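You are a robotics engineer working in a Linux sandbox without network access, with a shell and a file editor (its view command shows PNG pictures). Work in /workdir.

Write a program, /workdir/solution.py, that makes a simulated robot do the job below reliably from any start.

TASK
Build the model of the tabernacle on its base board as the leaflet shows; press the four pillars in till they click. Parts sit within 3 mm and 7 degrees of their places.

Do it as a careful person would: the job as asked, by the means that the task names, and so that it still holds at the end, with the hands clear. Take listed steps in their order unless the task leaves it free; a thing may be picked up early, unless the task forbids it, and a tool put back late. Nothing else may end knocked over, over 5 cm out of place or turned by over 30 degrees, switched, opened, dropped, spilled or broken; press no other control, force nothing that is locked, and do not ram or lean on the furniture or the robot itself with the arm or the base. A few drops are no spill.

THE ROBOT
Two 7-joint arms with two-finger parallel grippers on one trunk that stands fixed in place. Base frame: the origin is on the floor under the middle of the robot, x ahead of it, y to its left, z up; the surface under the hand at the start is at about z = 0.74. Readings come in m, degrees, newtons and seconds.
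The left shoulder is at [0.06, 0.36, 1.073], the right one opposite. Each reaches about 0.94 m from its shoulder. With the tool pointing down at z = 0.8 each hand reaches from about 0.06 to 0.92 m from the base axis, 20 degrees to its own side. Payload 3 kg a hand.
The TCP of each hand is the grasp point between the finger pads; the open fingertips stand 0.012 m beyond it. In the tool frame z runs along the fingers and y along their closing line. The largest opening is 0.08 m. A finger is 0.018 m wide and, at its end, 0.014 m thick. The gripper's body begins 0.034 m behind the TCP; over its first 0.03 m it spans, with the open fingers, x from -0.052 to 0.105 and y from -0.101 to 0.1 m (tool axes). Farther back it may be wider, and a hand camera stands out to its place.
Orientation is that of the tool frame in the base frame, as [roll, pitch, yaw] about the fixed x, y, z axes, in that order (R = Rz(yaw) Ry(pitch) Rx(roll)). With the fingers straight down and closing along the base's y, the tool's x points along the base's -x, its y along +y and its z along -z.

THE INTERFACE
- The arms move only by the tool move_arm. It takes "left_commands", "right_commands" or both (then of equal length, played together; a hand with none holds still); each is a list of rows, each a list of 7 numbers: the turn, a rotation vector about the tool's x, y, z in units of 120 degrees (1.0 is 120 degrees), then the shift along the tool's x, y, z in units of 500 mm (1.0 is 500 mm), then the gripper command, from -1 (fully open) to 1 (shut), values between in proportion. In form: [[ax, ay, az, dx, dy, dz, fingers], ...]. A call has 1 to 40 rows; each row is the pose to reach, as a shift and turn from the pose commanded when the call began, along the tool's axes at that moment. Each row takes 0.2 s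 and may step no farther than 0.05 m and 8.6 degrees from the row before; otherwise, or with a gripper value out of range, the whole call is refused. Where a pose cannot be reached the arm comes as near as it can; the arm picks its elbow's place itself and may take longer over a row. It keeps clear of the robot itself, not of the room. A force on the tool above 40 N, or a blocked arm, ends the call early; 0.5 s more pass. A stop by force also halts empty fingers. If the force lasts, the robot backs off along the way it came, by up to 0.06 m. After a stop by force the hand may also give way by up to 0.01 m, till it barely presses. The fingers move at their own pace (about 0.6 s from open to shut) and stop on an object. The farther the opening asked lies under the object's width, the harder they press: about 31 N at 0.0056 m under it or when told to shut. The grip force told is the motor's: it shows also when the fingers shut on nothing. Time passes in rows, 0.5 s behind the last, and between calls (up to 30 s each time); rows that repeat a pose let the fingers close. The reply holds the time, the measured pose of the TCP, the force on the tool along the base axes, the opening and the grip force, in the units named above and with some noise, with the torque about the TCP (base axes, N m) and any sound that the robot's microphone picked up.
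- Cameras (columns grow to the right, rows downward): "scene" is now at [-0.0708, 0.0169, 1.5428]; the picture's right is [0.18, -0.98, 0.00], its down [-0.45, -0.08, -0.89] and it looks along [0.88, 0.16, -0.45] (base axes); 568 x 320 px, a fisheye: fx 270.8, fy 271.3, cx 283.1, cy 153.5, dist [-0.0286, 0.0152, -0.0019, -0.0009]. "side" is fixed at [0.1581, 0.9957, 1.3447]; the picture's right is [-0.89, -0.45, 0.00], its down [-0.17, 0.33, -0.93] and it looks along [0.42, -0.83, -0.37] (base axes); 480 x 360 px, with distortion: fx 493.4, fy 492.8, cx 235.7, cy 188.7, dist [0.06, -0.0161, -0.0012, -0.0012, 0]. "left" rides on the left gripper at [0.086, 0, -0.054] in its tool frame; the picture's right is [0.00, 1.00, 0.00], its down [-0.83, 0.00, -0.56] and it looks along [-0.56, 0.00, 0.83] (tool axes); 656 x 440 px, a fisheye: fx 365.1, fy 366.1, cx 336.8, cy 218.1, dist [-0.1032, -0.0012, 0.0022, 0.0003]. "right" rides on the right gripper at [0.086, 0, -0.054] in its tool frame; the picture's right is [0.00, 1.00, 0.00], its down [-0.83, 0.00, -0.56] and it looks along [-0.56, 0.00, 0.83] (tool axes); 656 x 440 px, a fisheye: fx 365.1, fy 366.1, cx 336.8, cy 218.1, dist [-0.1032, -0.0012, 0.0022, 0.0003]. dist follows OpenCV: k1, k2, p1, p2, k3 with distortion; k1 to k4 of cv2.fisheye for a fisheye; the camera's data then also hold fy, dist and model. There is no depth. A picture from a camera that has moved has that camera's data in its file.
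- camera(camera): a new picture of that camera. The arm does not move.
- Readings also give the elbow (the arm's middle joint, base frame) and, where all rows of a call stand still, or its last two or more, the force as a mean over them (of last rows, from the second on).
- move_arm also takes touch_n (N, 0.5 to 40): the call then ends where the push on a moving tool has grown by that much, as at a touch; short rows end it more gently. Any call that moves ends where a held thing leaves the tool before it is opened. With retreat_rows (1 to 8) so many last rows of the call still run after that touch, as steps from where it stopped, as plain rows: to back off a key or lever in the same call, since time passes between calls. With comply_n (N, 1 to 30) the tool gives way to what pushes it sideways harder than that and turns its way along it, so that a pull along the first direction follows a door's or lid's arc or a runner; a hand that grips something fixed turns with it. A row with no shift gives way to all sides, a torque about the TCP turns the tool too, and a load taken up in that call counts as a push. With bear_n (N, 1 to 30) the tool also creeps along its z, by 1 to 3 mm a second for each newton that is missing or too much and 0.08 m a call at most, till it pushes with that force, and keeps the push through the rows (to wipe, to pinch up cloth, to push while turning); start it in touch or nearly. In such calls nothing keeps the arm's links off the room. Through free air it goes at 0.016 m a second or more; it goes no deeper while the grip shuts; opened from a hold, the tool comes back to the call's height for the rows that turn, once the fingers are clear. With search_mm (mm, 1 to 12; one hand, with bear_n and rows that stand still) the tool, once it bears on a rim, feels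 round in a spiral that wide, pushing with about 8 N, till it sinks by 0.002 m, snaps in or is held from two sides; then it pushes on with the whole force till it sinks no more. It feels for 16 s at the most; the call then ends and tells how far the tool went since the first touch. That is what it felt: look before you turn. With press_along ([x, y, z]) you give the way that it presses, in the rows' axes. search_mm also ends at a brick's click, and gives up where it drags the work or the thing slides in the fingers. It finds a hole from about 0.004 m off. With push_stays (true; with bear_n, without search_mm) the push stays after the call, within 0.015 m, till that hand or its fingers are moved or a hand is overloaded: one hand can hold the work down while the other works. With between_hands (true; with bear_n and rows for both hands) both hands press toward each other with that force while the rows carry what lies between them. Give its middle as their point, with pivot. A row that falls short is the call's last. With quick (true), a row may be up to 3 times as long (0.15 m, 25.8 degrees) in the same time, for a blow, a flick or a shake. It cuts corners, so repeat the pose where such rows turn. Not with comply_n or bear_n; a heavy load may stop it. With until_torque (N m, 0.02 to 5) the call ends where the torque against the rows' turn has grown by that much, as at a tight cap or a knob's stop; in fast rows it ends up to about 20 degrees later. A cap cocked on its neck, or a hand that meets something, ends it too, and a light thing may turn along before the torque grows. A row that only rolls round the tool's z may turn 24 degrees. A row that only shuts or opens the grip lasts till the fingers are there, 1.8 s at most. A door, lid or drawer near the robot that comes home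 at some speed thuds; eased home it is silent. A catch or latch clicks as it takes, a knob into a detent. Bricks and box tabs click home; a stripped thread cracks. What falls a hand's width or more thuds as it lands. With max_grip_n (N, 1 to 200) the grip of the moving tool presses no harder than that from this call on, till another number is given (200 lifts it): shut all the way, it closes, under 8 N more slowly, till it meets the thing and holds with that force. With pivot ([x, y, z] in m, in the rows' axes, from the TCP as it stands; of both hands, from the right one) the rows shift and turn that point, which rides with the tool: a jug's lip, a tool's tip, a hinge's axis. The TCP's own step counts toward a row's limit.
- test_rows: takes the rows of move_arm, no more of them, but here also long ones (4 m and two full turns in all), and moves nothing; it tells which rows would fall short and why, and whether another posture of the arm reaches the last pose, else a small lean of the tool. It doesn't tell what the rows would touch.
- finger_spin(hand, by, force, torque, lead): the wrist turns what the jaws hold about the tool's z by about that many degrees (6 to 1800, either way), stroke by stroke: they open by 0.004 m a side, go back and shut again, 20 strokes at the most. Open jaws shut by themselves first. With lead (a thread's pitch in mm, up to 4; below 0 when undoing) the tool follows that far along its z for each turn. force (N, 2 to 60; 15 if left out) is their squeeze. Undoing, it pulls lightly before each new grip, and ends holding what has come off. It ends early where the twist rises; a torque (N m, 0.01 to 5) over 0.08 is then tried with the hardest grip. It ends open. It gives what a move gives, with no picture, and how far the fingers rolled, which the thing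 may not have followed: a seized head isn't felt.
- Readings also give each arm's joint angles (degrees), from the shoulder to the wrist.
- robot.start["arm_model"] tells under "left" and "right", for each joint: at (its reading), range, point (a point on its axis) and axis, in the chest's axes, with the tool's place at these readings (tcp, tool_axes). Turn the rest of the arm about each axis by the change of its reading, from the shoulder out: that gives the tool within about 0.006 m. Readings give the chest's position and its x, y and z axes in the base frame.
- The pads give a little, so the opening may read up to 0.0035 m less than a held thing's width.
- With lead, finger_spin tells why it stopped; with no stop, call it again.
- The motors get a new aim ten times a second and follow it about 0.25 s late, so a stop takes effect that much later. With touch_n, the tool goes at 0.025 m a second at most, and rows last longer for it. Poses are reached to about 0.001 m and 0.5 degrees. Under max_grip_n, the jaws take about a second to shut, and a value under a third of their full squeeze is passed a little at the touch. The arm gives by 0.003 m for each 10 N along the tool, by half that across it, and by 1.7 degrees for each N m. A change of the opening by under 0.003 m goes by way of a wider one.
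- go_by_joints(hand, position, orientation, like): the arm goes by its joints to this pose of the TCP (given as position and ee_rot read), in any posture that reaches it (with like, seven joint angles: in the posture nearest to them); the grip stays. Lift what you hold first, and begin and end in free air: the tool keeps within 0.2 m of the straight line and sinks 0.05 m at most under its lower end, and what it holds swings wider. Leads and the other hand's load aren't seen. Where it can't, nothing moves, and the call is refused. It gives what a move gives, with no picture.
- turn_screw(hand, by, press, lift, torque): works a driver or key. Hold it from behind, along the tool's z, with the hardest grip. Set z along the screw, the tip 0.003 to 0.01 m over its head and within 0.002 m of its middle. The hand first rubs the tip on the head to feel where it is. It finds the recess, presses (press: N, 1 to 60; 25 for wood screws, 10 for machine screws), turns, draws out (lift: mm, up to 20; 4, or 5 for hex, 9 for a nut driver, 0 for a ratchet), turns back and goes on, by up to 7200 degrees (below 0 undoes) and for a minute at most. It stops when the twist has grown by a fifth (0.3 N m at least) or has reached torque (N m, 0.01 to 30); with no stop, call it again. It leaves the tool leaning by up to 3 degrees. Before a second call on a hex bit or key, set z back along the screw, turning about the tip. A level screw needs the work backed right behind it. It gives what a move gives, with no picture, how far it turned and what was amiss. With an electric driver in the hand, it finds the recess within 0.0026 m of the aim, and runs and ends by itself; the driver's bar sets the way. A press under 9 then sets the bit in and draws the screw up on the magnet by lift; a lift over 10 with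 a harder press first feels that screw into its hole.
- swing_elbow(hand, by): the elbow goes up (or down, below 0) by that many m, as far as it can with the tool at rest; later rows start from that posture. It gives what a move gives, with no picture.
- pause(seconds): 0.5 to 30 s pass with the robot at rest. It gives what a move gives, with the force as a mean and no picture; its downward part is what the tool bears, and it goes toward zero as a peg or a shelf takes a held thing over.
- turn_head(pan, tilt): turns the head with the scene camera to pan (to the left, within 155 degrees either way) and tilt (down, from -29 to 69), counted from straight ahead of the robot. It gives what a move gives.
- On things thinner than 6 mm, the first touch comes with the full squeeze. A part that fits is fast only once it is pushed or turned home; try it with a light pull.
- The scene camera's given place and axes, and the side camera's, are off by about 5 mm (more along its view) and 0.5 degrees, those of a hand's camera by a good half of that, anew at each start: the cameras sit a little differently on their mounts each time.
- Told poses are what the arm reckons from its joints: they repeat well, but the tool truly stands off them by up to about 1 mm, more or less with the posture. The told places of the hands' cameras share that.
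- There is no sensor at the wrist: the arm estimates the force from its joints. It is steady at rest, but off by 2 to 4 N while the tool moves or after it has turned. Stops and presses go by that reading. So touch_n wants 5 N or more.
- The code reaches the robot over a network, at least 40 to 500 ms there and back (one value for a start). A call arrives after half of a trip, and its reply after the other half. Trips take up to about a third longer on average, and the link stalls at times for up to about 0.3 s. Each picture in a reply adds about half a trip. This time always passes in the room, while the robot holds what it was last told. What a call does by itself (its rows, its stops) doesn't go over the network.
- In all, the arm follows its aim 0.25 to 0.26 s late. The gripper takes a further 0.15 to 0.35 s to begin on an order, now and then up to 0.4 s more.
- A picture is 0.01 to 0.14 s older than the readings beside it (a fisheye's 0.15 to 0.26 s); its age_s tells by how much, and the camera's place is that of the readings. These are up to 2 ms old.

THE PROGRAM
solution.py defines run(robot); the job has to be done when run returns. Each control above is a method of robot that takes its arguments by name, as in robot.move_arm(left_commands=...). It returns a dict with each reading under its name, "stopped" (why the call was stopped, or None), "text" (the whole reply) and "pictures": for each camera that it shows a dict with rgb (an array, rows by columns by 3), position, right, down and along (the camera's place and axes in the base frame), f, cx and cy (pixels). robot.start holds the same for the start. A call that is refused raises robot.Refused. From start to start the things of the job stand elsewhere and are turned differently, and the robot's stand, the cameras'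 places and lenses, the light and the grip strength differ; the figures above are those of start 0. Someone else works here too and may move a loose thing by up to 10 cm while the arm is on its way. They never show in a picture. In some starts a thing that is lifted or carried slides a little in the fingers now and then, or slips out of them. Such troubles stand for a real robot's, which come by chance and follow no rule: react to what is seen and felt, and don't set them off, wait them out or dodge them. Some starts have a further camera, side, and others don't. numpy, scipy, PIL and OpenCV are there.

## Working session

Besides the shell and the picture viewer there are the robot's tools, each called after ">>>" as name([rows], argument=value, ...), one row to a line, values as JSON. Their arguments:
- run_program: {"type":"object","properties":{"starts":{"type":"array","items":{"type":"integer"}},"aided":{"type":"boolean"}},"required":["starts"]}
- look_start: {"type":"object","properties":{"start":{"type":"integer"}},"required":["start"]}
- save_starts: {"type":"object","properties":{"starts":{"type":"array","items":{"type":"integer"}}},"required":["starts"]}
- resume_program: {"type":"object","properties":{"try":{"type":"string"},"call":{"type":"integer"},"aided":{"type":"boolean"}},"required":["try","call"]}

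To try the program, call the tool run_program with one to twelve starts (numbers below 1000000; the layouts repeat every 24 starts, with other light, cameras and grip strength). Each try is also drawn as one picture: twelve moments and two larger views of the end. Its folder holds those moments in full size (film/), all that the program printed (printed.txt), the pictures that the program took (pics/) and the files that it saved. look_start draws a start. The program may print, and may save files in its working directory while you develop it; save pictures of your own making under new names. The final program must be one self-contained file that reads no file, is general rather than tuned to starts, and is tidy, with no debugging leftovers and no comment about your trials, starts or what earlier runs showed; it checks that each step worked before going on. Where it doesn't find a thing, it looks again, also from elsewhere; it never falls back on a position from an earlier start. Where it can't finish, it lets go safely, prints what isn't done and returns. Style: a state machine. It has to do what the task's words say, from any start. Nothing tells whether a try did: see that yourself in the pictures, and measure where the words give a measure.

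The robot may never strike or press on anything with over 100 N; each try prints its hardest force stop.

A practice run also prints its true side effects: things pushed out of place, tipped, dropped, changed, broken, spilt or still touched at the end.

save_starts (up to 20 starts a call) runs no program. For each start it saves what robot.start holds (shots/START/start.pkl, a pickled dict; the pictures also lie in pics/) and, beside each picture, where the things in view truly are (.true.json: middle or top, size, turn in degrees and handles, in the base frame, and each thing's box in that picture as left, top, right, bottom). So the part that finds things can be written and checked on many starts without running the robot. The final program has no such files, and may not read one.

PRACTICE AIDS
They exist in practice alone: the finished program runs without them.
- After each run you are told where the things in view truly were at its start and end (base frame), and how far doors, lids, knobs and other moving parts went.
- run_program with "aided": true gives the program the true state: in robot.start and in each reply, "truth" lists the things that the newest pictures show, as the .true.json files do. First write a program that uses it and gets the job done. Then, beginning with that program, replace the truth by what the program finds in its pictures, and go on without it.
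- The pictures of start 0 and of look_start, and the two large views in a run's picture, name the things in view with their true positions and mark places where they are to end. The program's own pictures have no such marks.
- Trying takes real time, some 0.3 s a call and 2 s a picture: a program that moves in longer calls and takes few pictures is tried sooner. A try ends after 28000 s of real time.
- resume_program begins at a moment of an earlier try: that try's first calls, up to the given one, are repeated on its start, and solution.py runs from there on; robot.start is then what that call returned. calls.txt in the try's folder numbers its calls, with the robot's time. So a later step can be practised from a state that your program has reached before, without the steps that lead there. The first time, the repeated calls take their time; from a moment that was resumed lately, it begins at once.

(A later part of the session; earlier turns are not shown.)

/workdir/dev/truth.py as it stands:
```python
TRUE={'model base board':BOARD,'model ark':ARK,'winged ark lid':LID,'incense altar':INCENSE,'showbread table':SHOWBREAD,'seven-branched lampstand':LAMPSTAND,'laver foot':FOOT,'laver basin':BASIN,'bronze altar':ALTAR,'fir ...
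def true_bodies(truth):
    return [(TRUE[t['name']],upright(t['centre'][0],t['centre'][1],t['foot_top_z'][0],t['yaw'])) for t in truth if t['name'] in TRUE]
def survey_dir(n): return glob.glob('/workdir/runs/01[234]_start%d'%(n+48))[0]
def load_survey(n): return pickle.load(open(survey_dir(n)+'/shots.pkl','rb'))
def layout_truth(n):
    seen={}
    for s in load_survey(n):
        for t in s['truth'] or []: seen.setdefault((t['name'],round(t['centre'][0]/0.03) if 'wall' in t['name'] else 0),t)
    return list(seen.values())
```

```bash
cd /workdir; cat src/e*.py src/f*.py; cat dev/wrap.py dev/build.py
```

```text
# ---------------------------------------------------------------- what is known of the scene

ON_TOP = shift(z=TABLE_TOP)
ON_TABLE = spread_of((4, 4, 0.7), (0.2, 0.2, 8))
FALLEN = spread_of((3, 3, 1.5), (5, 5, 8))
IN_HOST = spread_of((2, 2, 0.5), (3, 3, 2))
SEATED = spread_of((1, 1, 0.3), (0.4, 0.4, 2))
IN_RACK = spread_of((1.5, 0.5, 0.5), (2, 0.1, 0.7))
LOADS = {BOARD: [], RACK: list(zip(RACK_LOAD, RACK_SPOTS)), HOLDER: [(PILLAR, spot) for spot in HOLDER_SPOTS]}
BRIGHT = {PAINT[paint] for paint in ('gold', 'bronze', 'flame', 'water', 'red', 'purple')}
LANDMARKS = {BOARD: (['wood'], BOARD_TOP), RACK: (['grey', 'gold', 'red', 'purple'], 30), HOLDER: (['grey', 'gold'], 19)}


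class Thing:
    """A thing on the table. Its host is what it stands in, and its place is set once it is known to sit in the model.

    Grips that have failed on it are kept, so that others are tried first.
    """

    def __init__(self, kind, pose, host=None):
        self.kind, self.pose, self.host, self.place = kind, pose, host, None
        self.home, self.detours, self.failed_grips = pose, 0, []

    @property
    def seat(self):
        return self.place and self.place.seat

    @property
    def fallen(self):
        """Whether it is neither in a host nor upright on the table."""
        return not self.host and (lean_of(self.pose) > 5 or abs(self.pose[2, 3] - TABLE_TOP) > 4 * MM)

    @property
    def body(self):
        return Body(self.kind.shape, self.pose)

    @property
    def boxes(self):
        return self.kind.boxes.at(self.pose)

    @property
    def root(self):
        return self.host.root if self.host else self

    def rides_on(self, other):
        return self is other or (self.host is not None and self.host.rides_on(other))


class Scene:
    """The table, the fixed things round it and the things on it. A thing that is lost or in a hand has no pose."""

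    def __init__(self):
        self.top, self.low, self.high, self.things = TABLE_TOP, None, None, []
        self.table, self.room = None, Boxes.of([])
        self.unknown = Boxes.of([(800, 0, 600, 1600, 0, TABLE_TOP / MM + 100)])

    def all(self, kind):
        return [thing for thing in self.things if thing.kind is kind]

    def one(self, kind):
        return next(iter(self.all(kind)), None)

    def present(self, without=()):
        return [thing for thing in self.things if thing.pose is not None and thing not in without]

    def riders(self, thing):
        return [other for other in self.present() if other.rides_on(thing)]

    def bodies(self, without=()):
        return [thing.body for thing in self.present(without)] + [self.table]

    def obstacles(self, without=()):
        placed = (thing.boxes if thing.kind is LEAFLET else thing.boxes.columns() for thing in self.present(without))
        return sum(placed, self.room + self.unknown)

    def move(self, thing, pose):
        """Gives a thing a new pose, and all that rides on it with it."""
        change = nudge(six_of(pose @ inverse(thing.pose)))
        for other in self.riders(thing):
            other.pose = change @ other.pose

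    @contextlib.contextmanager
    def supposing(self, thing, pose):
        before = [(other, other.pose) for other in self.riders(thing)]
        self.move(thing, pose)
        yield
        for other, pose in before:
            other.pose = pose

    def inside(self, points, margin=0.0):
        return np.all((points[..., :2] > self.low + margin) & (points[..., :2] < self.high - margin), -1)

    def evidence(self, views, without=()):
        bodies = self.bodies(without)
        return [Evidence(view, bodies) for view in views]

    def confirm(self, views, thing, reach=5, more=()):
        """Refines the pose of a thing, and first that of what it stands in; says whether it is seen about there."""
        if thing.host and not self.confirm(views, thing.host, reach, more) and thing.host.host is None:
            return False
        return self.refine(views, thing, reach, more)

    def refine(self, views, thing, reach=5, more=()):
        """Refines the pose of one thing; a panel may lean either way in its groove of the rack."""
        kind, start, others = thing.kind, thing.place.pose if thing.place else thing.pose, self.bodies([thing]) + list(more)
        if thing.host and thing.host.kind is RACK:
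            starts = [upright(*start[:3, 3], yaw_of(start)) @ turn('x', lean) for lean in (0, -4, 4)] if reach > 3 else [start]
            fit = max((Fit(views, Body(kind.shape, pose), others, IN_RACK, 2.5) for pose in starts), key=lambda fit: fit.quality)
        elif thing.host:
            fit = best_fit(views, Body(kind.shape, start), others, SEATED if thing.place else IN_HOST, reach)
        elif thing.fallen:
            fit = best_fit(views, thing.body, others, FALLEN, reach, shift(*thing.body.centre))
        else:
            if kind in FURNITURE and reach > 3:
                yaws = yaw_of(start) + kind.yaws(15 if kind.round else 9) - (0 if kind.round else 180 / kind.turns)
                match = locate(self.evidence(views, [thing]), kind.shape, start[:3, 3], ON_TOP, yaws, 0.012)
                if match.share < 0.1:
                    return False
                start, reach = match.pose, 2.5
            fit = best_fit(views, Body(kind.shape, start), others, ON_TABLE, reach)
        if fit.quality > 0.25:
            self.move(thing, fit.pose)
        return fit.quality > 0.25

    def sits(self, views, thing, pose):
        """Whether the views show a thing at this pose in its seat about as well as at any pose near it, or hide it there."""
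        body, others = Body(thing.kind.shape, pose), self.bodies([thing])
        seated = Fit(views, body, others, SEATED, 1.8)
        if seated.quality > 0.6 or sum(outline.worth.sum() for outline in seated.outlines) < 15:
            return True
        return seated.quality > max(0.25, best_fit(views, body, others, IN_HOST * (1, 1, 6, 2, 2, 2), 4).quality - 0.15)

    def find_table(self, views):
        """Finds the table top. The room's wall stands at its right edge, and unknown things on the table to its left."""
        evidence = [Evidence(view, []) for view in views]
        plan = Plan(evidence, self.top, [PAINT['table']])
        patches = plan.patches(cv2.medianBlur(plan.gain, 5) > 0.22)
        if not patches:
            return False
        self.low, self.high = np.concatenate(patches).min(0), np.concatenate(patches).max(0)
        (front, right), (_, left), top = self.low / MM, self.high / MM, self.top / MM
        slab = (front + 260, (left + right) / 2, 520, left - right, top - 30, top)
        self.table = Body(Shape(block(*slab, 'table'), 1.0), np.eye(4))
        self.room = Boxes.of([slab, (front + 200, left + 400, 600, 800, top - 30, top),
                              (600, right - 105, 1600, 200, 0, 2500), (front - 500, right - 70, 740, 200, 0, 2500),
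                              (front + 625, 0, 200, 2000, 0, 2500)])
        plan = Plan(evidence, self.top, [PAINT['paper']])
        beside = (Plan.POINTS[..., 1] > self.high[1] + 0.02) & (Plan.POINTS[..., 0] > self.low[0] - 0.02)
        for patch in plan.patches(beside & (plan.count > 0) & (plan.gain < 0.15)):
            low, high = patch.min(0) / MM, patch.max(0) / MM
            self.room += Boxes.of([(*(low + high) / 2, *(high - low), top, top + 100)])
        return bool(np.all(self.high - self.low > (0.15, 0.5)))

    def find_stand(self, views, kind):
        """Finds the board, the rack or the holder, with all that it carries, by its paints, its silhouette and its edges."""
        stand = self.one(kind)
        riders = self.riders(stand) if stand else []
        loads = [(thing.kind, inverse(stand.pose) @ thing.pose) for thing in riders if thing is not stand] if stand else LOADS[kind]
        shape, evidence, (paints, height) = loaded(kind, loads), self.evidence(views, riders), LANDMARKS[kind]
        plan = Plan(evidence, self.top + height * MM, [PAINT[paint] for paint in paints])
        matches = [locate(evidence, shape, place, ON_TOP, np.arange(0, 360 / (1 if stand else kind.turns), 8), 0.4 * shape.radius)
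                   for place in plan.peaks(1.2 * shape.radius, 3, self.inside(Plan.POINTS))]
        best = max(matches, key=lambda match: match.gain, default=None)
        if best is None or best.share < 0.15:
            return False
        if not stand:
            stand = Thing(kind, best.pose)
            self.things += [stand] + [Thing(load, best.pose @ spot, stand) for load, spot in loads]
        fits = []
        for yaw in (0, 180) if kind is BOARD else (0,):
            self.move(stand, best.pose @ turn('z', yaw))
            fits.append(Fit(views, stand.body, self.bodies([stand]), ON_TABLE, 8))
        self.move(stand, max(fits, key=lambda fit: fit.quality).pose)
        return True

    def find_leaflet(self, views):
        """Finds the leaflet's foot: the long line behind the board where the table ends and white paper begins."""
        board = self.one(BOARD)
        evidence = [Evidence(view, [board.body]) for view in views]
        blue, white = (Plan(evidence, self.top, [PAINT[paint]]).gain > 0.2 for paint in ('table', 'paper'))
        line = Plan.POINTS[np.roll(blue, 1, 0) & np.roll(white, -1, 0) & self.inside(Plan.POINTS, 0.03)]
        line = line[(line[:, 0] > board.pose[0, 3]) & (np.abs(line[:, 1] - board.pose[1, 3]) < 0.3)]
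        if len(line) < 60:
            return False
        line = line[np.abs(line[:, 0] - np.median(line[:, 0])) < 0.012]
        slope, offset = np.polyfit(line[:, 1], line[:, 0], 1)
        middle = np.percentile(line[:, 1], (1, 99)).mean()
        self.things = [thing for thing in self.things if thing.kind is not LEAFLET]
        self.things.append(Thing(LEAFLET, upright(offset + slope * middle, middle, self.top, -np.degrees(slope))))
        return True

    def find_furniture(self, views):
        """Gives each small part that is missing the likeliest of the unexplained patches on the table."""
        missing = [thing for thing in self.things if thing.kind in FURNITURE and thing.pose is None]
        evidence = self.evidence(views)
        paints = {solid.paint for thing in missing for solid in thing.kind.shape.solids} & BRIGHT
        places = Plan(evidence, self.top + 0.012, paints).peaks(0.03, len(missing) + 4, self.inside(Plan.POINTS, -0.005))
        matches = [(thing, match_resting(evidence, thing.kind.shape, place, ON_TOP, thing.kind.yaws(15), 0.016))
                   for thing in missing for place in places]
        for thing, match in sorted(matches, key=lambda pair: -pair[1].gain):
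            if match.share < 0.12 or thing.pose is not None:
                continue
            if all(np.linalg.norm(match.pose[:2, 3] - other.pose[:2, 3]) > 0.022 for other in self.present()):
                thing.pose = locate(evidence, thing.kind.shape, match.pose[:3, 3], ON_TOP, thing.kind.yaws(15), 0.008).pose

    def strays(self, evidence, kind):
        """The places of unexplained patches with the colours of a kind, on the table and at the height of the board."""
        paints, size = {solid.paint for solid in kind.shape.solids} & BRIGHT, max(0.03, kind.shape.radius)
        plans = [Plan(evidence, self.top + height, paints) for height in (0.008, 0.027)]
        plans[0].gain = np.where(self.over_board(Plan.POINTS), plans[1].gain, plans[0].gain)
        return plans[0].peaks(size, 3, self.inside(Plan.POINTS, -0.005))

    def over_board(self, points, margin=0.0):
        board = self.one(BOARD).pose
        return np.all(np.abs((points[..., :2] - board[:2, 3]) @ board[:2, :2]) < BOARD.shape.high[:2] + margin, -1)

    def recognise(self, views, thing, near, goals):
        """Finds how a part stands or lies near a place: on the table, on the board, or at one of the goals."""
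        evidence, others, kind, shape = self.evidence(views), self.bodies(), thing.kind, thing.kind.shape
        guesses = [(Match(evidence, shape, apply(goal.pose, shape.centre), [goal.pose[:3, :3]], 2 * MM), goal.host)
                   for goal in goals if np.linalg.norm(goal.pose[:2, 3] - near[:2]) < 0.1]
        for place in [place for place in self.strays(evidence, kind) if np.linalg.norm((place - near)[:2]) < 0.09][:2]:
            floors = [0] * bool(not self.over_board(place, -0.012)) + [BOARD_TOP * MM] * bool(self.over_board(place, 0.012))
            for floor, rest in itertools.product(floors, rests_of(kind)):
                yaws = kind.yaws(15) if lean_of(rest) < 5 else np.arange(0, 360, 15)
                guesses.append((locate(evidence, shape, place, shift(z=self.top + floor) @ rest, yaws, 0.012 + 0.3 * shape.radius), None))
        guesses = sorted((guess for guess in guesses if guess[0].share > 0.12), key=lambda guess: -guess[0].gain)
        best = 0.35
        for match, host in guesses[:8]:
            body = Body(shape, match.pose)
            fit = best_fit(views, body, others, FALLEN, 3, shift(*body.centre))
            score = fit.quality * (match.gain / guesses[0][0].gain) ** 0.5 + 0.08 * (lean_of(match.pose) < 5)
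            if score > best:
                best, thing.pose, thing.host = score, fit.pose, host
        if thing.pose is not None and not thing.host and lean_of(thing.pose) < 8 and abs(thing.pose[2, 3] - self.top) < 3 * MM:
            thing.pose = upright(*thing.pose[:2, 3], self.top, yaw_of(thing.pose))


# ---------------------------------------------------------------- the arms

class Kinematics:
    """Where an arm's links are at given joint angles (in radians), and the angles that reach a pose."""

    SEEDS = np.radians([[swing, 35, twist - 0.8 * swing, 110, 0, 40, roll]
                        for swing in (-10, 15, 40, 60) for twist in (0, 20) for roll in (-160, -90, 0, 80)])
    RADII = np.array([65, 65, 70, 70, 70, 60, 60]) * MM

    def __init__(self, start, side):
        model, chest = start['arm_model'][side], np.array(start['chest position'])
        self.at, self.limits = np.radians(model['at']), np.radians(model['range']) + (0.06, -0.06)
        self.points, self.axes = np.array(model['point']) + chest, unit(np.array(model['axis']))
        self.crosses = [np.cross(np.eye(3), axis) for axis in self.axes]
        self.tool = shift(*model['tcp'] + chest)
        self.tool[:3, :3] = Rotation.from_matrix(np.transpose(model['tool_axes'])).as_matrix()
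        self.inward = 1 if side == 'right' else -1

    def forward(self, joints):
        """For rows of joint angles: the tool's poses, and the joints' points and axes."""
        poses, points, axes = np.tile(np.eye(4), (len(joints), 1, 1)), [], []
        for point, axis, cross, angle in zip(self.points, self.axes, self.crosses, (joints - self.at).T[..., None, None]):
            points.append(poses[:, :3, :3] @ point + poses[:, :3, 3])
            axes.append(poses[:, :3, :3] @ axis)
            poses[:, :3, :3] = poses[:, :3, :3] @ (np.eye(3) + np.sin(angle) * cross + (1 - np.cos(angle)) * (cross @ cross))
            poses[:, :3, 3] = points[-1] - poses[:, :3, :3] @ point
        return poses @ self.tool, np.stack(points, 1), np.stack(axes, 1)

    def solve(self, target, joints, any_roll=False):
        """Those solutions for the pose that are found from these rows of joint angles.

        With any_roll, the last joint stops at its limit where the pose asks for more.
        """
        limits = np.r_[self.limits[:6], [(-np.inf, np.inf)]] if any_roll else self.limits
        for _ in range(30):
            poses, points, axes = self.forward(joints)
            twist = Rotation.from_matrix(target[:3, :3] @ poses[:, :3, :3].transpose(0, 2, 1)).as_rotvec()
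            errors = np.c_[target[:3, 3] - poses[:, :3, 3], 0.3 * twist]
            reached = np.linalg.norm(errors, axis=1) < 0.3 * MM
            if reached.all():
                break
            slopes = np.concatenate([np.cross(axes, poses[:, None, :3, 3] - points), 0.3 * axes], 2)
            steps = (slopes @ np.linalg.solve(slopes.transpose(0, 2, 1) @ slopes + 2e-4 * np.eye(6), errors[..., None]))[..., 0]
            joints = np.clip(joints + steps / np.maximum(1, np.abs(steps).max(1, keepdims=True) / 0.4), *limits.T)
        return np.clip(joints[reached], *self.limits.T)

    def clearance(self, joints, obstacles):
        """For rows of joint angles, how far the links from the elbow to the wrist stay from the obstacles."""
        _, points, axes = self.forward(joints)
        elbow, wrist = points[:, 3], points[:, 4]
        balls = [elbow + 0.055 * axes[:, 3], elbow - 0.055 * axes[:, 3]] + [elbow + k * (wrist - elbow) for k in (0.25, 0.5, 0.75)]
        balls += [wrist, wrist + 0.15 * (elbow - wrist) + 0.075 * self.inward * axes[:, 5]]
        return (obstacles.distance(np.stack(balls, 1)) - self.RADII).min(1)

    def posture(self, target, obstacles, near=None):
        """A plain posture for the pose that keeps off the obstacles and the joints' limits, or None."""
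        joints = self.solve(target, self.SEEDS if near is None else np.r_[self.SEEDS, near[None]])
        if not len(joints):
            return None
        room = self.clearance(joints, obstacles)
        slack = np.minimum(joints - self.limits[:, 0], self.limits[:, 1] - joints).min(1)
        cost = 0.3 * np.abs(joints[:, 4]) + 0.2 * np.abs(joints[:, 2]) + 15 * (0.08 - room).clip(0) + 3 * (0.15 - slack).clip(0)
        cost += 0 if near is None else 0.1 * np.abs(joints - near).sum(1)
        best = np.argmin(cost + 100 * (room < 0.012))
        return joints[best] if room[best] >= 0.012 else None

    def stretch(self, tools):
        """About how far the wrist is from the shoulder at these tool poses; 0.719 m is the most there is."""
        along = tools[..., :3, 2]
        sight = tools[..., :3, 3] - 0.207 * along - self.points[0]
        ahead = np.sum(sight * along, -1)
        return np.hypot(ahead, np.sqrt(np.sum(sight ** 2, -1) - ahead ** 2) - 0.088)

    def roll(self, tools):
        """About how far the last joint is from the middle of its range at these tool poses, in degrees."""
        along = tools[..., :3, 2]
        across = np.cross(UP, tools[..., :3, 3] - 0.207 * along - self.points[0])
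        angle = np.arctan2(np.sum(across * tools[..., :3, 0], -1), np.sum(across * tools[..., :3, 1], -1))
        return (np.degrees(self.inward * angle - self.limits[6].mean()) + 180) % 360 - 180


class Dropped(Exception):
    """What the hand held has left it."""


class Blocked(Exception):
    """A move could not be made as planned."""


class Arm:
    """One arm with its hand and camera.

    While it holds a thing, width is that thing's width between the pads. Snaps and pops are added to the list of sounds.
    """

    def __init__(self, robot, side, sounds):
        self.robot, self.side, self.kinematics = robot, side, Kinematics(robot.start, side)
        self.mount, self.balances = np.eye(4), []
        self.opening, self.width, self.sounds = WIDEST, None, sounds
        self.rest = shift(0.40, -0.35 * self.kinematics.inward, 1.07) @ DOWN
        self.read(robot.start)

    def read(self, reply):
        self.pose = shift(*reply[f'{self.side}_position'])
        self.pose[:3, :3] = Rotation.from_euler('xyz', reply[f'{self.side}_ee_rot'], degrees=True).as_matrix()
        self.joints = np.radians(reply[f'{self.side}_joint angles'])
        self.gap, self.force = reply[f'{self.side}_finger_gap'], np.array(reply[f'{self.side}_ft_force'])
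        self.stopped = reply.get('stopped')
        heard = ' '.join(line for line in reply.get('text', '').splitlines() if line.startswith('heard'))
        self.sounds += re.findall('snap|pop', heard.replace('click', 'snap'))
        if self.width and ('left the tool' in (self.stopped or '') or self.gap < 0.3 * self.width):
            self.width = None
            raise Dropped

    def send(self, sixes, **options):
        rows = [[*map(float, six[3:] / 120), *map(float, six[:3] / 0.5), 1 - 2 * self.opening / WIDEST] for six in sixes]
        self.read(self.robot.move_arm(**{f'{self.side}_commands': rows}, **options))

    def step(self, target, speed=0.1, **options):
        """One straight move toward the pose at a speed in m/s, eased unless it feels its way; says whether it ran to its end."""
        six = six_of(inverse(self.pose) @ target)
        count = int(min(38, max(np.linalg.norm(six[:3]) / (0.2 * speed), np.linalg.norm(six[3:]) / 5))) + 1
        parts = np.minimum(1, np.arange(1, count + 2) / count)
        self.send(np.outer(parts if options else parts ** 2 * (3 - 2 * parts), six), **options)
        return not self.stopped

    def move(self, target, speed=0.1, point=None):
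        """Goes straight to the pose. The arm stands in steps of 1 mm; it tries for the best one for a point of the tool."""
        for within in (2, 2, 2) if point is None else (0.35, 0.5, 0.6, 0.7, 0.8):
            if not self.step(target, speed):
                raise Blocked(self.stopped)
            miss = (self.pose - target)[:3] @ np.r_[np.zeros(3) if point is None else point, 1] / MM
            if max(np.hypot(*miss[:2]), abs(miss[2]) - 0.5, apart(self.pose, target)[1] - 0.5) < within:
                return
        if np.linalg.norm(miss) > 3:
            raise Blocked('the pose is out of reach')

    def feel(self, target, force=7.0, speed=0.012):
        """Goes straight toward the pose till it is there or something is firmly in the way; tells how far short it is."""
        for _ in range(8):
            before = self.pose
            if self.step(target, speed, touch_n=force) or apart(before, self.pose)[0] < 0.5 * MM:
                break
        return apart(self.pose, target)[0]

    def swing(self, target, joints, splits=2):
        """Turns the joints evenly to a posture; where the robot refuses, it goes there in halves."""
        angles = Rotation.from_matrix(target[:3, :3]).as_euler('xyz', degrees=True)
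        try:
            self.read(self.robot.go_by_joints(hand=self.side, position=target[:3, 3].tolist(), orientation=angles.tolist(),
                                              like=np.degrees(joints).tolist()))
        except self.robot.Refused as refusal:
            if not splits:
                raise Blocked(str(refusal))
            half = (self.joints + joints) / 2
            self.swing(self.kinematics.forward(half[None])[0][0], half, splits - 1)
            self.swing(target, joints, splits - 1)
        if self.stopped:
            raise Blocked(self.stopped)

    def open(self, gap):
        self.opening, self.width = min(gap, WIDEST), None
        self.send([np.zeros(6)] * 3)

    def shut(self, least, most):
        """Closes on a thing, and says whether one of a width in this range is held."""
        self.opening = 0.0
        self.send([np.zeros(6)] * 4)
        self.width = self.gap if max(least - 3 * MM, 1.5 * MM) < self.gap < most + 2 * MM else None
        return self.width is not None

    def look(self):
        self.read(self.robot.pause(seconds=0.5))
        picture = self.robot.camera(camera=self.side)['pictures'][self.side]
        gains = balance_of(View(self.side, picture, self.pose, self.gap, self.mount, 1)) if len(self.balances) < 5 else None
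        self.balances += [] if gains is None else [gains]
        return View(self.side, picture, self.pose, self.gap, self.mount, np.median(self.balances or [np.ones(3)], 0))


# ======== dev wrapper ========
import pickle, time, traceback, io, sys
np.set_printoptions(precision=1, suppress=True, linewidth=200)
_LOG=open('log.txt','w'); _SHOTS=[]; _B=[]; _CALLS=[0]; _T=[0]; _TRUTH=[None]
_KINDS={k.name:k for k in (BOARD,RACK,HOLDER,LEAFLET,PILLAR)+FURNITURE+WALLS+CURTAINS}
def log(*a): print(*a,file=_LOG,flush=True)
def _snap_scene(b):
    sc=b.scene; T=sc.things
    return dict(low=sc.low,high=sc.high,room=(sc.room.frames,sc.room.halves),things=[(t.kind.name,t.pose,T.index(t.host) if t.host else None,b.seats.index(t.seat) if t.seat else None,t.home,t.detours) for t in T],
        mounts=[a.mount for a in b.arms],bal=[list(a.balances) for a in b.arms],prep=list(b.preparations),held=b.held,open=[a.opening for a in b.arms],
        move=b.move and dict(thing=T.index(b.move.thing),grip=b.move.grip,goal=b.move.goal.pose,side=b.move.arm.side))
class _Robot:
    def __init__(s,r): s._r=r; s.start=r.start; s.Refused=r.Refused
    def __getattr__(s,name):
        f=getattr(s._r,name)
        def g(**kw):
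            _CALLS[0]+=1
            try: rep=f(**kw)
            except s.Refused as e: log('   REFUSED',name,e); raise
            _T[0]=rep.get('t',_T[0])
            if name=='camera':
                _TRUTH[0]=rep.get('truth'); b=_B[0]; a=[a for a in b.arms if a.side==kw['camera']][0]
                _SHOTS.append(dict(call=_CALLS[0],side=a.side,pic=rep['pictures'][a.side],p=a.pose[:3,3],R=a.pose[:3,:3],gap=a.gap,truth=rep.get('truth'),state=_snap_scene(b),tag=b._state))
                log('   pic',len(_SHOTS)-1,'call',_CALLS[0])
            heard=[l for l in rep.get('text','').splitlines() if l.startswith('heard')]
            if rep.get('stopped') or heard: log('   call',_CALLS[0],name,'stopped:',(rep.get('stopped') or '')[:90],*heard)
            return rep
        return g
_Fit=Fit
class Fit(_Fit):
    def __init__(s,views,body,others,spread,reach,frame=None):
        _Fit.__init__(s,views,body,others,spread,reach,frame)
        name=[k for k,v in _KINDS.items() if v.shape is body.shape]
        log('   fit',name[0] if name else '?','hand' if frame is not None else '','r%.0f q%.2f'%(reach,s.quality),s.six[:3]*1e3,s.six[3:6],'n%d'%sum(o.worth.sum() for o in s.outlines))
_locate=locate
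def locate(*a):
    m=_locate(*a); log('   locate share %.2f'%m.share); return m
_bp=by_planks
def by_planks(view,wall,*a):
    r=_bp(view,wall,*a); d=six_of(inverse(wall.pose)@r[0]); log('   planks x %.1f z %.1f tilt %.1f share %.2f'%(d[0]*1e3,d[2]*1e3,d[4],r[1])); return r
_cal=calibrate
def calibrate(*a):
    r=_cal(*a); log('   calibrate',len(a[0]),six_of(r[0])*[1e3,1e3,1e3,1,1,1],'z %.1f q %.2f'%(r[1][2,3]*1e3,r[2])); return r
_feel=Arm.feel
def _f(s,*a,**k):
    r=_feel(s,*a,**k); b=_B[0]
    if b.held is not None: log('   feel ->',(s.pose@b.held-b.move.goal.pose)[:3,3]*1e3,'F',s.force,'gap %.1f'%(s.gap*1e3))
    return r
Arm.feel=_f
_shut=Arm.shut
def _s(s,l,w):
    r=_shut(s,l,w); log('   shut %.1f for %.1f'%(s.gap*1e3,w*1e3)); return r
Arm.shut=_s
_step=Arm.step
def _st(s,target,*a,**k):
    d0=six_of(inverse(target)@s.pose); r=_step(s,target,*a,**k); d=six_of(inverse(target)@s.pose)
    if r and not k: _STEPS.append((_CALLS[0],d0,d))
    return r
Arm.step=_st; _STEPS=[]
_CKPT={}
def _wrap(name):
    f=getattr(Builder,name)
    def g(s):
        s._state=name; t0=time.process_time()
        if name=='choose': _CKPT[_CALLS[0]]=_snap_scene(s)
        m=s.move
        log('%s call %d t %.0f'%(name.upper(),_CALLS[0],_T[0]))
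        r=f(s)
        if name=='choose' and s.move:
            m=s.move; T=m.thing.pose@m.grip
            log('  => %s %s %s cost %.1f slant %.0f open %.0f/%.0f at %s to %s (%.0fs)'%(m.arm.side,m.thing.kind.name,'SLIDE' if m.slides else 'seat' if m.goal.seat else 'ASIDE',m.cost,np.degrees(np.arccos(min(1,-T[2,2]))),m.width*1e3,m.opening*1e3,m.thing.pose[:3,3]*1e3,m.goal.pose[:3,3]*1e3,time.process_time()-t0))
        return r
    setattr(Builder,name,g)
for _st in State: _wrap(_st.value)
_setback=Builder.setback
def _sb(s,what,state): log('SETBACK',what); print('[%d]'%_CALLS[0],end=' '); return _setback(s,what,state)
Builder.setback=_sb
def _restore(b,d):
    sc=b.scene; sc.low,sc.high=d['low'],d['high']; sc.room=Boxes(*d['room']); sc.unknown=Boxes.of([])
    c=np.round(sc.room.frames[0,:3,3]*1e3,3); h=sc.room.halves[0]*1e3
    sc.table=Body(Shape(block(c[0],c[1],2*h[0],2*h[1],c[2]-h[2],c[2]+h[2],'table'),1.0),np.eye(4))
    sc.things[:]=[Thing(_KINDS[t[0]],t[1]) for t in d['things']]
    for t,(k,p,h,s,home,det) in zip(sc.things,d['things']):
        t.host=None if h is None else sc.things[h]; t.home=home; t.detours=det
    for t,(k,p,h,s,home,det) in zip(sc.things,d['things']):
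        if s is not None: t.place=min((Goal(b.seats[s].spot@turn('z',y),t.host,b.seats[s].depth,b.seats[s]) for y in np.arange(0,360,360/t.kind.turns)),key=lambda g:apart(g.pose,t.pose)[1])
    for a,m,bal,o in zip(b.arms,d['mounts'],d['bal'],d['open']): a.mount,a.balances,a.opening=m,bal,o
    b.sounds+=['snap']*sum(t.seat is not None for t in sc.all(PILLAR))
    b.preparations={k:v for k,v in b.preparations.items() if k in d['prep']}
def run(robot):
    b=Builder(_Robot(robot)); _B.append(b); t0=time.time()
    if RESUME:
        import base64
        _CALLS[0]=RESUME[0]; _restore(b,pickle.loads(base64.b64decode(RESUME[1]))); b.survey=lambda: State.CHOOSE
    try: b.run()
    except Exception: print(traceback.format_exc()[-1500:]); log(traceback.format_exc())
    finally:
        for s in _SHOTS: s['pic']=dict(s['pic'],rgb=cv2.imencode('.png',np.asarray(s['pic']['rgb']))[1])
        pickle.dump(dict(shots=_SHOTS,ckpt=_CKPT,steps=_STEPS,end=_snap_scene(b)),open('dump.pkl','wb'))
        print('calls %d sim %.0f s real %.0f s open seats %d'%(_CALLS[0],_T[0],time.time()-t0,len(b.open_seats())))
# build.py [dev [run call [experiment.py]]]
import sys,glob,pickle,base64
src=''.join(open(f).read() for f in sorted(glob.glob('/workdir/src/*.py')))
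if len(sys.argv)>1:
    res=None
    if len(sys.argv)>3:
        d=pickle.load(open('/workdir/runs/'+sys.argv[2]+'/dump.pkl','rb'))['ckpt']; c=max(k for k in d if k<=int(sys.argv[3]))
        res=(c,base64.b64encode(pickle.dumps(d[c])).decode()); print('resume at call',c)
    src+='\nRESUME=%r\n'%(res,)+open('/workdir/dev/wrap.py').read()
    if len(sys.argv)>4: src+='\n'+open(sys.argv[4]).read()+'\nBuilder.run=experiment\n'
open('/workdir/solution.py','w').write(src); compile(src,'s','exec')
```

```bash
cd /workdir; cat src/d*.py; cat dev/lib.py dev/dry.py dev/lg.py
```

```text
# ---------------------------------------------------------------- finding things by their colours and silhouettes

def chroma(rgb):
    """Colour without brightness, as a point of a plane with grey at its origin."""
    red, green, blue = np.moveaxis(np.asarray(rgb, np.float32) + 2, -1, 0)
    total = red + green + blue
    return np.stack([0.707 * (red - blue) / total, 1.225 * (green / total - 1 / 3)], -1)


CHROMAS = chroma(list(COLOURS.values()))


def balance_of(view):
    """The channel gains that give the table top, the bluest large area where the table stands, its known colour."""
    pixels = view.project(np.mgrid[0.57:0.95:0.004, -0.58:0.16:0.004, TABLE_TOP:1:1].reshape(3, -1).T)
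    rgb = sample(cv2.blur(view.rgb, (5, 5)), pixels[view.margin(pixels) > 10])
    rgb = rgb[rgb.min(1) > 20]
    if len(rgb) < 2000:
        return None
    blueness = np.log(rgb[:, 2] / rgb[:, 0])
    level = np.percentile(blueness, 88)
    for _ in range(3):
        table = np.abs(blueness - level) < 0.08
        level = np.median(blueness[table])
    gains = np.array(COLOURS['table']) / np.median(rgb[table] / rgb[table].sum(1)[:, None], 0)
    return gains / gains.mean()


def misfit(chromas, paint):
    """From 0, where a colour is that of the paint (one, or one for each), to 1, where it surely is not."""
    known = CHROMAS[paint]
    strength, way, off = np.linalg.norm(known, axis=-1), unit(known), chromas - known
    along = np.sum(off * way, -1) / (0.04 + 0.55 * strength)
    across = (off[..., 0] * way[..., 1] - off[..., 1] * way[..., 0]) / (0.03 + 0.2 * strength)
    return np.where(paint == PAINT['unknown'], 0.6, np.minimum(1, np.hypot(along, across)))


class Evidence:
    """A view set against what is known of the scene, to tell where a further thing would explain it better."""

    STEP = 3

    def __init__(self, view, bodies):
        self.view = view
        rows, columns = np.indices(view.rgb.shape[:2])[:, 1::self.STEP, 1::self.STEP]
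        rays = view.rays(np.stack([columns, rows], -1).reshape(-1, 2))
        self.depth, self.paint = (a.reshape(rows.shape) for a in cast(view.eye, rays, bodies + [view.hand])[:2])

    def gains(self, points, paints, slack):
        """For each paint what it gains at these points, which may lie the slack behind known things; and which are seen."""
        pixels = self.view.project(points)
        cells = np.clip(np.rint((pixels[..., ::-1] - 1) / self.STEP).astype(int), 0, np.array(self.depth.shape) - 1)
        depth, known = (a[cells[..., 0], cells[..., 1]] for a in (self.depth, self.paint))
        seen = (self.view.margin(pixels) > 3) & (known != PAINT['hidden'])
        seen &= depth > np.linalg.norm(points - self.view.eye, axis=-1) - slack
        colours = chroma(sample(self.view.rgb, pixels))
        before = misfit(colours, known)
        return [np.float32((before - misfit(colours, paint)) * seen) for paint in paints], seen


class Plan:
    """A map of the work area from above."""

    CELL = 3 * MM
    POINTS = np.stack(np.mgrid[0.35:1.2:CELL, -0.8:0.55:CELL], -1)

    def __init__(self, evidence, height, paints, reach=0.42):
        points = np.dstack([self.POINTS, np.full(self.POINTS.shape[:2], height)])
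        total, self.count = 0, 0
        for item in evidence:
            gains, seen = item.gains(points, paints, 0.02)
            seen &= np.linalg.norm(points - item.view.eye, axis=-1) < reach
            total, self.count = total + np.max(gains, 0).clip(0) * seen, self.count + seen
        self.gain, self.points = np.float32(total / np.maximum(self.count, 1)), points

    def peaks(self, size, count, allowed=True):
        """The places where a thing of this size is likeliest."""
        smooth, found = cv2.GaussianBlur(self.gain, (0, 0), size / 4 / self.CELL) * allowed, []
        while len(found) < count and smooth.max() > 0.06:
            found.append(self.points[np.unravel_index(smooth.argmax(), smooth.shape)])
            smooth[np.linalg.norm(self.points - found[-1], axis=-1) < size] = 0
        return found

    def patches(self, mask):
        """The outlines of a mask's patches, without specks."""
        mask = cv2.morphologyEx(mask.astype(np.uint8), cv2.MORPH_OPEN, np.ones((7, 7), np.uint8))
        contours = cv2.findContours(mask, cv2.RETR_EXTERNAL, cv2.CHAIN_APPROX_SIMPLE)[0]
        return [self.POINTS[contour[:, 0, 1], contour[:, 0, 0]] for contour in contours]


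class Window:
    """What a view shows round one place, redrawn as by a pinhole camera that aims at it."""

    def __init__(self, evidence, centre, shape, leeway, cell):
        eye, self.cell, self.shape = evidence.view.eye, cell, shape
        self.distance, ahead = np.linalg.norm(centre - eye), unit(centre - eye)
        right = unit(np.cross(evidence.view.pose[:3, 1], ahead))
        self.axes = np.c_[right, np.cross(ahead, right), ahead]
        self.inner, self.leeway = int(1.05 * shape.radius / cell) + 2, int(leeway / cell) + 1
        steps = np.arange(-self.inner - self.leeway, self.inner + self.leeway + 1) * cell
        points = centre + steps[None, :, None] * self.axes[:, 0] + steps[:, None, None] * self.axes[:, 1]
        self.paints = sorted({solid.paint for solid in shape.solids} - {PAINT['hidden']})
        self.gains, seen = evidence.gains(points, self.paints, shape.radius + leeway / 2)
        self.worth = seen[self.leeway:-self.leeway, self.leeway:-self.leeway].mean() ** 2 / self.distance

    def scores(self, rotation, offsets):
        """The gain in area for the shape so turned, with its middle at each offset from the window's place."""
        local = (self.shape.corners - self.shape.centre) @ (self.axes.T @ rotation).T
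        flat = local[:, :2] * self.distance / np.maximum(self.distance + local[:, 2:], 0.03) / self.cell
        corners, start = np.int32(np.rint((flat + self.inner) * 16)), 0
        canvas = np.zeros((2 * self.inner + 1,) * 2, np.uint8)
        for solid in self.shape.solids:
            cv2.fillConvexPoly(canvas, cv2.convexHull(corners[start:start + len(solid.corners)]), solid.paint, shift=4)
            start += len(solid.corners)
        total = sum(cv2.matchTemplate(gain, np.float32(canvas == paint), cv2.TM_CCORR)
                    for gain, paint in zip(self.gains, self.paints))
        moved = offsets @ self.axes
        places = moved[:, :2] * self.distance / (self.distance + moved[:, 2:]) / self.cell + self.leeway
        return sample(total, places) * self.cell ** 2, np.count_nonzero(canvas) * self.cell ** 2


class Match:
    """The best pose of a shape among the given rotations near a place: its gain in area and in share of its silhouette."""

    def __init__(self, evidence, shape, centre, rotations, leeway):
        cell = max(MM, shape.radius / 45)
        windows = sorted((Window(e, centre, shape, leeway, cell) for e in evidence), key=lambda w: -w.worth)
        windows = [w for w in windows[:4] if w.worth > 0.3 * windows[0].worth]
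        steps = np.arange(-int(leeway / cell), int(leeway / cell) + 1) * cell
        offsets = np.stack(np.meshgrid(steps, steps, 0.0), -1).reshape(-1, 3)
        self.gain, self.share, self.pose = -1.0, 0.0, None
        for rotation in rotations if windows else ():
            gains, areas = zip(*(w.scores(rotation, offsets) for w in windows))
            gains = np.mean(gains, 0)
            if gains.max() > self.gain:
                self.gain, self.share = gains.max(), gains.max() / np.mean(areas)
                self.pose = shift(*centre + offsets[gains.argmax()] - rotation @ shape.centre)
                self.pose[:3, :3] = rotation


def match_resting(evidence, shape, place, rest, yaws, leeway):
    """The best match near a place for a shape that rests as in that pose, but for a turn about z."""
    centre = np.r_[place[:2], apply(rest, shape.centre)[2]]
    return Match(evidence, shape, centre, [(turn('z', yaw) @ rest)[:3, :3] for yaw in yaws], leeway)


def locate(evidence, shape, place, rest, yaws, leeway):
    """As match_resting, and then once more with finer turns round the best."""
    coarse = match_resting(evidence, shape, place, rest, yaws, leeway)
    if coarse.pose is None or len(yaws) == 1:
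        return coarse
    finer = yaw_of(coarse.pose @ inverse(rest)) + np.linspace(-0.8, 0.8, 9) * (yaws[1] - yaws[0])
    return match_resting(evidence, shape, apply(coarse.pose, shape.centre), rest, finer, leeway / 2)
import glob,pickle,os,time
_root=os.path.dirname(os.path.dirname(os.path.abspath(__file__)))
for _f in sorted(glob.glob(_root+'/src/*.py')): exec(compile(open(_f).read(),_f,'exec'))
np.set_printoptions(precision=3, suppress=True, linewidth=200)
def pose_of(p,R):
    T=np.eye(4); T[:3,:3]=R; T[:3,3]=p; return T
def view_of(s,mount=np.eye(4),bal=1): return View(s["side"],s["pic"],pose_of(s["p"],s["R"]),s.get("gap",0.08),mount,bal)
def draw(view,outs,poses,sc=2.5,crop=None,gain=1.2):
    im=np.clip(view.rgb*gain,0,255).astype(np.uint8)[...,::-1]
    x0,y0=0,0
    if crop is not None:
        x0,y0,x1,y1=crop; im=cv2.copyMakeBorder(im,300,300,300,300,0)[y0+300:y1+300,x0+300:x1+300]
    im=cv2.resize(im,None,fx=sc,fy=sc,interpolation=cv2.INTER_CUBIC)
    for o,P in zip(outs,poses):
        if not len(o.index): continue
        px=view.project(apply(P,o.points)); m=o.misses(inverse(view.pose)@P)
        for p,w,mm in zip(px,o.weight,m):
            c=(0,255,0) if (w>0 and abs(mm)<1) else (0,0,255)
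            cv2.circle(im,tuple(int(round(v*16)) for v in (p-[x0,y0]+0.5)*sc-0.5),16,c,-1,cv2.LINE_AA,4)
    return im
def tile(ims,cols):
    h=max(i.shape[0] for i in ims); w=max(i.shape[1] for i in ims); rows=-(-len(ims)//cols)
    M=np.zeros((rows*h,cols*w,3),np.uint8)
    for k,i in enumerate(ims): M[(k//cols)*h:(k//cols)*h+i.shape[0],(k%cols)*w:(k%cols)*w+i.shape[1]]=i
    return M
def repoint(solids,origin):
    # sample points of a re-dimensioned shape
    E=[[(a,b) for a,b,*_ in s.edges()] for s in solids]
    A=np.array([E[int(i)][int(n)][0] for i,n,_ in origin]); B=np.array([E[int(i)][int(n)][1] for i,n,_ in origin])
    return A+(B-A)*origin[:,2:3]
exec(open(_root+'/dev/truth.py').read())
KINDS={k.name:k for k in (BOARD,RACK,HOLDER,LEAFLET,PILLAR)+FURNITURE+WALLS+CURTAINS}
_D={}
def load_dump(run):
    if run not in _D:
        d=pickle.load(open(('/workdir/runs/'+run)+'/dump.pkl','rb'))
        for s in d['shots']: s['pic']['rgb']=cv2.imdecode(s['pic']['rgb'],1)
        _D[run]=d
    return _D[run]
def place_of(t,seat):
    return min((Goal(seat.spot@turn('z',y),t.host,seat.depth,seat) for y in np.arange(0,360,360/t.kind.turns)),key=lambda g:apart(g.pose,t.pose)[1])
def scene_of(d):
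    sc=Scene(); seats=leaflet_seats()
    if d['low'] is None: return sc
    sc.low,sc.high=d['low'],d['high']; sc.room=Boxes(*d['room']); sc.unknown=Boxes.of([])
    c=sc.room.frames[0,:3,3]*1e3; h=sc.room.halves[0]*1e3
    sc.table=Body(Shape(block(c[0],c[1],2*h[0],2*h[1],c[2]-h[2],c[2]+h[2],'table'),1.0),np.eye(4))
    sc.things[:]=[Thing(KINDS[t[0]],t[1]) for t in d['things']]
    for t,(k,p,h,s,home,det) in zip(sc.things,d['things']):
        t.host=None if h is None else sc.things[h]; t.home=home; t.detours=det
    for t,(k,p,h,s,home,det) in zip(sc.things,d['things']):
        if s is not None: t.place=place_of(t,seats[s])
    return sc
def shot_view(run,i):
    D=load_dump(run); s=D['shots'][i]; k=0 if s['side']=='right' else 1
    return view_of(s,D['end']['mounts'][k],np.median(D['end']['bal'][k] or [np.ones(3)],0))
_M=pickle.load(open('/workdir/dev/mounts.pkl','rb')) if os.path.exists('/workdir/dev/mounts.pkl') else {}
def shot_view(run,i):
    D=load_dump(run); s=D['shots'][i]; k=0 if s['side']=='right' else 1
    return view_of(s,_M.get(run,D['end']['mounts'])[k],np.median(D['end']['bal'][k] or [np.ones(3)],0))
import sys; sys.path.insert(0,'dev')
from lib import *
KINDS={k.name:k for k in (BOARD,RACK,HOLDER,LEAFLET,PILLAR)+FURNITURE+WALLS+CURTAINS}
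class FakeRobot:
    def __init__(s,n): s.start=pickle.load(open('shots/%d/start.pkl'%n,'rb'))
def load_scene(n):
    d=pickle.load(open('dev/scene%d.pkl'%n,'rb')); sc=Scene(); sc.low,sc.high=d['low'],d['high']; sc.room=Boxes(*d['room']); sc.unknown=Boxes.of([])
    for k,p,h in d['things']: sc.things.append(Thing(KINDS[k],p,sc.one(KINDS[h]) if h else None))
    r=FakeRobot(n); return sc,[Arm(r,'right',[]),Arm(r,'left',[])]
def slant(T): return np.degrees(np.arccos(-T[2,2].clip(-1,1)))
def short(k): return {FOOT:'foot',BASIN:'basin',LID:'lid',ALTAR:'altar',GRATE:'grate',BOARD:'BOARD',RACK:'RACK',HOLDER:'HOLDER'}.get(k,k.name[:4].strip())
def enact(sc,m):
    t=m.thing
    if m.slides:
        d=(m.goal.pose-t.pose)[:3,3]; sc.move(t.root,shift(*d)@t.root.pose); return '[%s %.0f,%.0f]'%(short(t.root.kind),d[0]*1e3,d[1]*1e3)
    s='%s%.0f/%.0f'%(m.arm.side[0],slant(t.pose@m.grip),m.cost)
    t.pose,t.host,t.place=m.goal.pose,m.goal.host,m.goal if m.goal.seat else None
    if not t.seat: t.detours+=1; return '(%s %s)'%(short(t.kind),s)
    return s
if __name__=='__main__':
  for n in eval(sys.argv[1]):
    sc,arms=load_scene(n); out='%2d'%n; t0=time.time(); P=Planner(sc,arms); prep={4:BOARD,5:RACK}
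    for seat in leaflet_seats():
        if seat.step in prep:
            m=P.draw_near(prep.pop(seat.step))
            if m: out+=' '+enact(sc,m)
        for k in range(7):
            m=P.next_move(seat)
            if m is None or k==6:
                t=[t for t in sc.all(seat.kind) if t.seat is None][0]; out+=' NO:'+short(seat.kind)
                host=sc.one(seat.host); t.pose,t.host,t.place=host.pose@seat.spot,host,Goal(seat.spot,host,seat.depth,seat); break
            out+=' '+enact(sc,m)
            if m.thing.seat is seat: break
    r=sc.one(RACK)
    if apart(r.pose,r.home)[0]>0.03:
        m=P.push_home(); out+=' '+(enact(sc,m) if m else 'NO:restore')
    print(out,'%.0fs'%(time.time()-t0),flush=True)
# lg.py run [from_call] [to_call] [mode]: compact log. mode s = summary, f = full
import sys,glob,re
f=('/workdir/runs/'+sys.argv[1])+'/log.txt'
a=int(sys.argv[2]) if len(sys.argv)>2 else 0; b=int(sys.argv[3]) if len(sys.argv)>3 else 10**9; mode=sys.argv[4] if len(sys.argv)>4 else 's'
call=0; out=''
def sq(l): return re.sub(r'\s+',' ',l).replace('[ ','[').replace(' ]',']').replace('-0. ','0 ').replace('0. ','0 ').replace('-0.]','0]').replace('0.]','0]').strip()
for l in open(f):
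    l=l.rstrip(); m=re.match(r'([A-Z_]+) call (\d+)',l)
    if m: call=int(m.group(2))
    if not a<=call<=b: continue
    if 'changed by as much' in l and 'heard' not in l: continue
    l=re.sub(r'stopped: stopped in row.*?(heard|$)',lambda m:('touch ' if 'changed by' in m.group(0) else m.group(0)[9:90]+' ')+m.group(1),l)
    if mode=='f':
        if m: out+='\n'+m.group(1)+' %d'%call
        elif l.startswith('   pic'): out+=' |p'+l.split()[1]
        else: out+=' '+sq(l).replace('fit ','').replace('base board','B')+';'
    else:
        if '=>' in l: w=sq(l); out+='\n%d '%call+re.sub(r' open.*','',w[3:])
        elif 'feel' in l: out+=' '+sq(l)[8:].split(' F')[0]
        elif 'SETBACK' in l or 'REFUSED' in l or 'Error' in l: out+=' !!'+sq(l)
        elif 'heard' in l or 'stopped' in l: out+=' <'+sq(l).replace('move_arm ','').replace('stopped: ','')+'>'
        elif m and m.group(1) in('SEARCH','RECOVER','INSPECT'): out+=' '+m.group(1)+str(call)
print(out)
```

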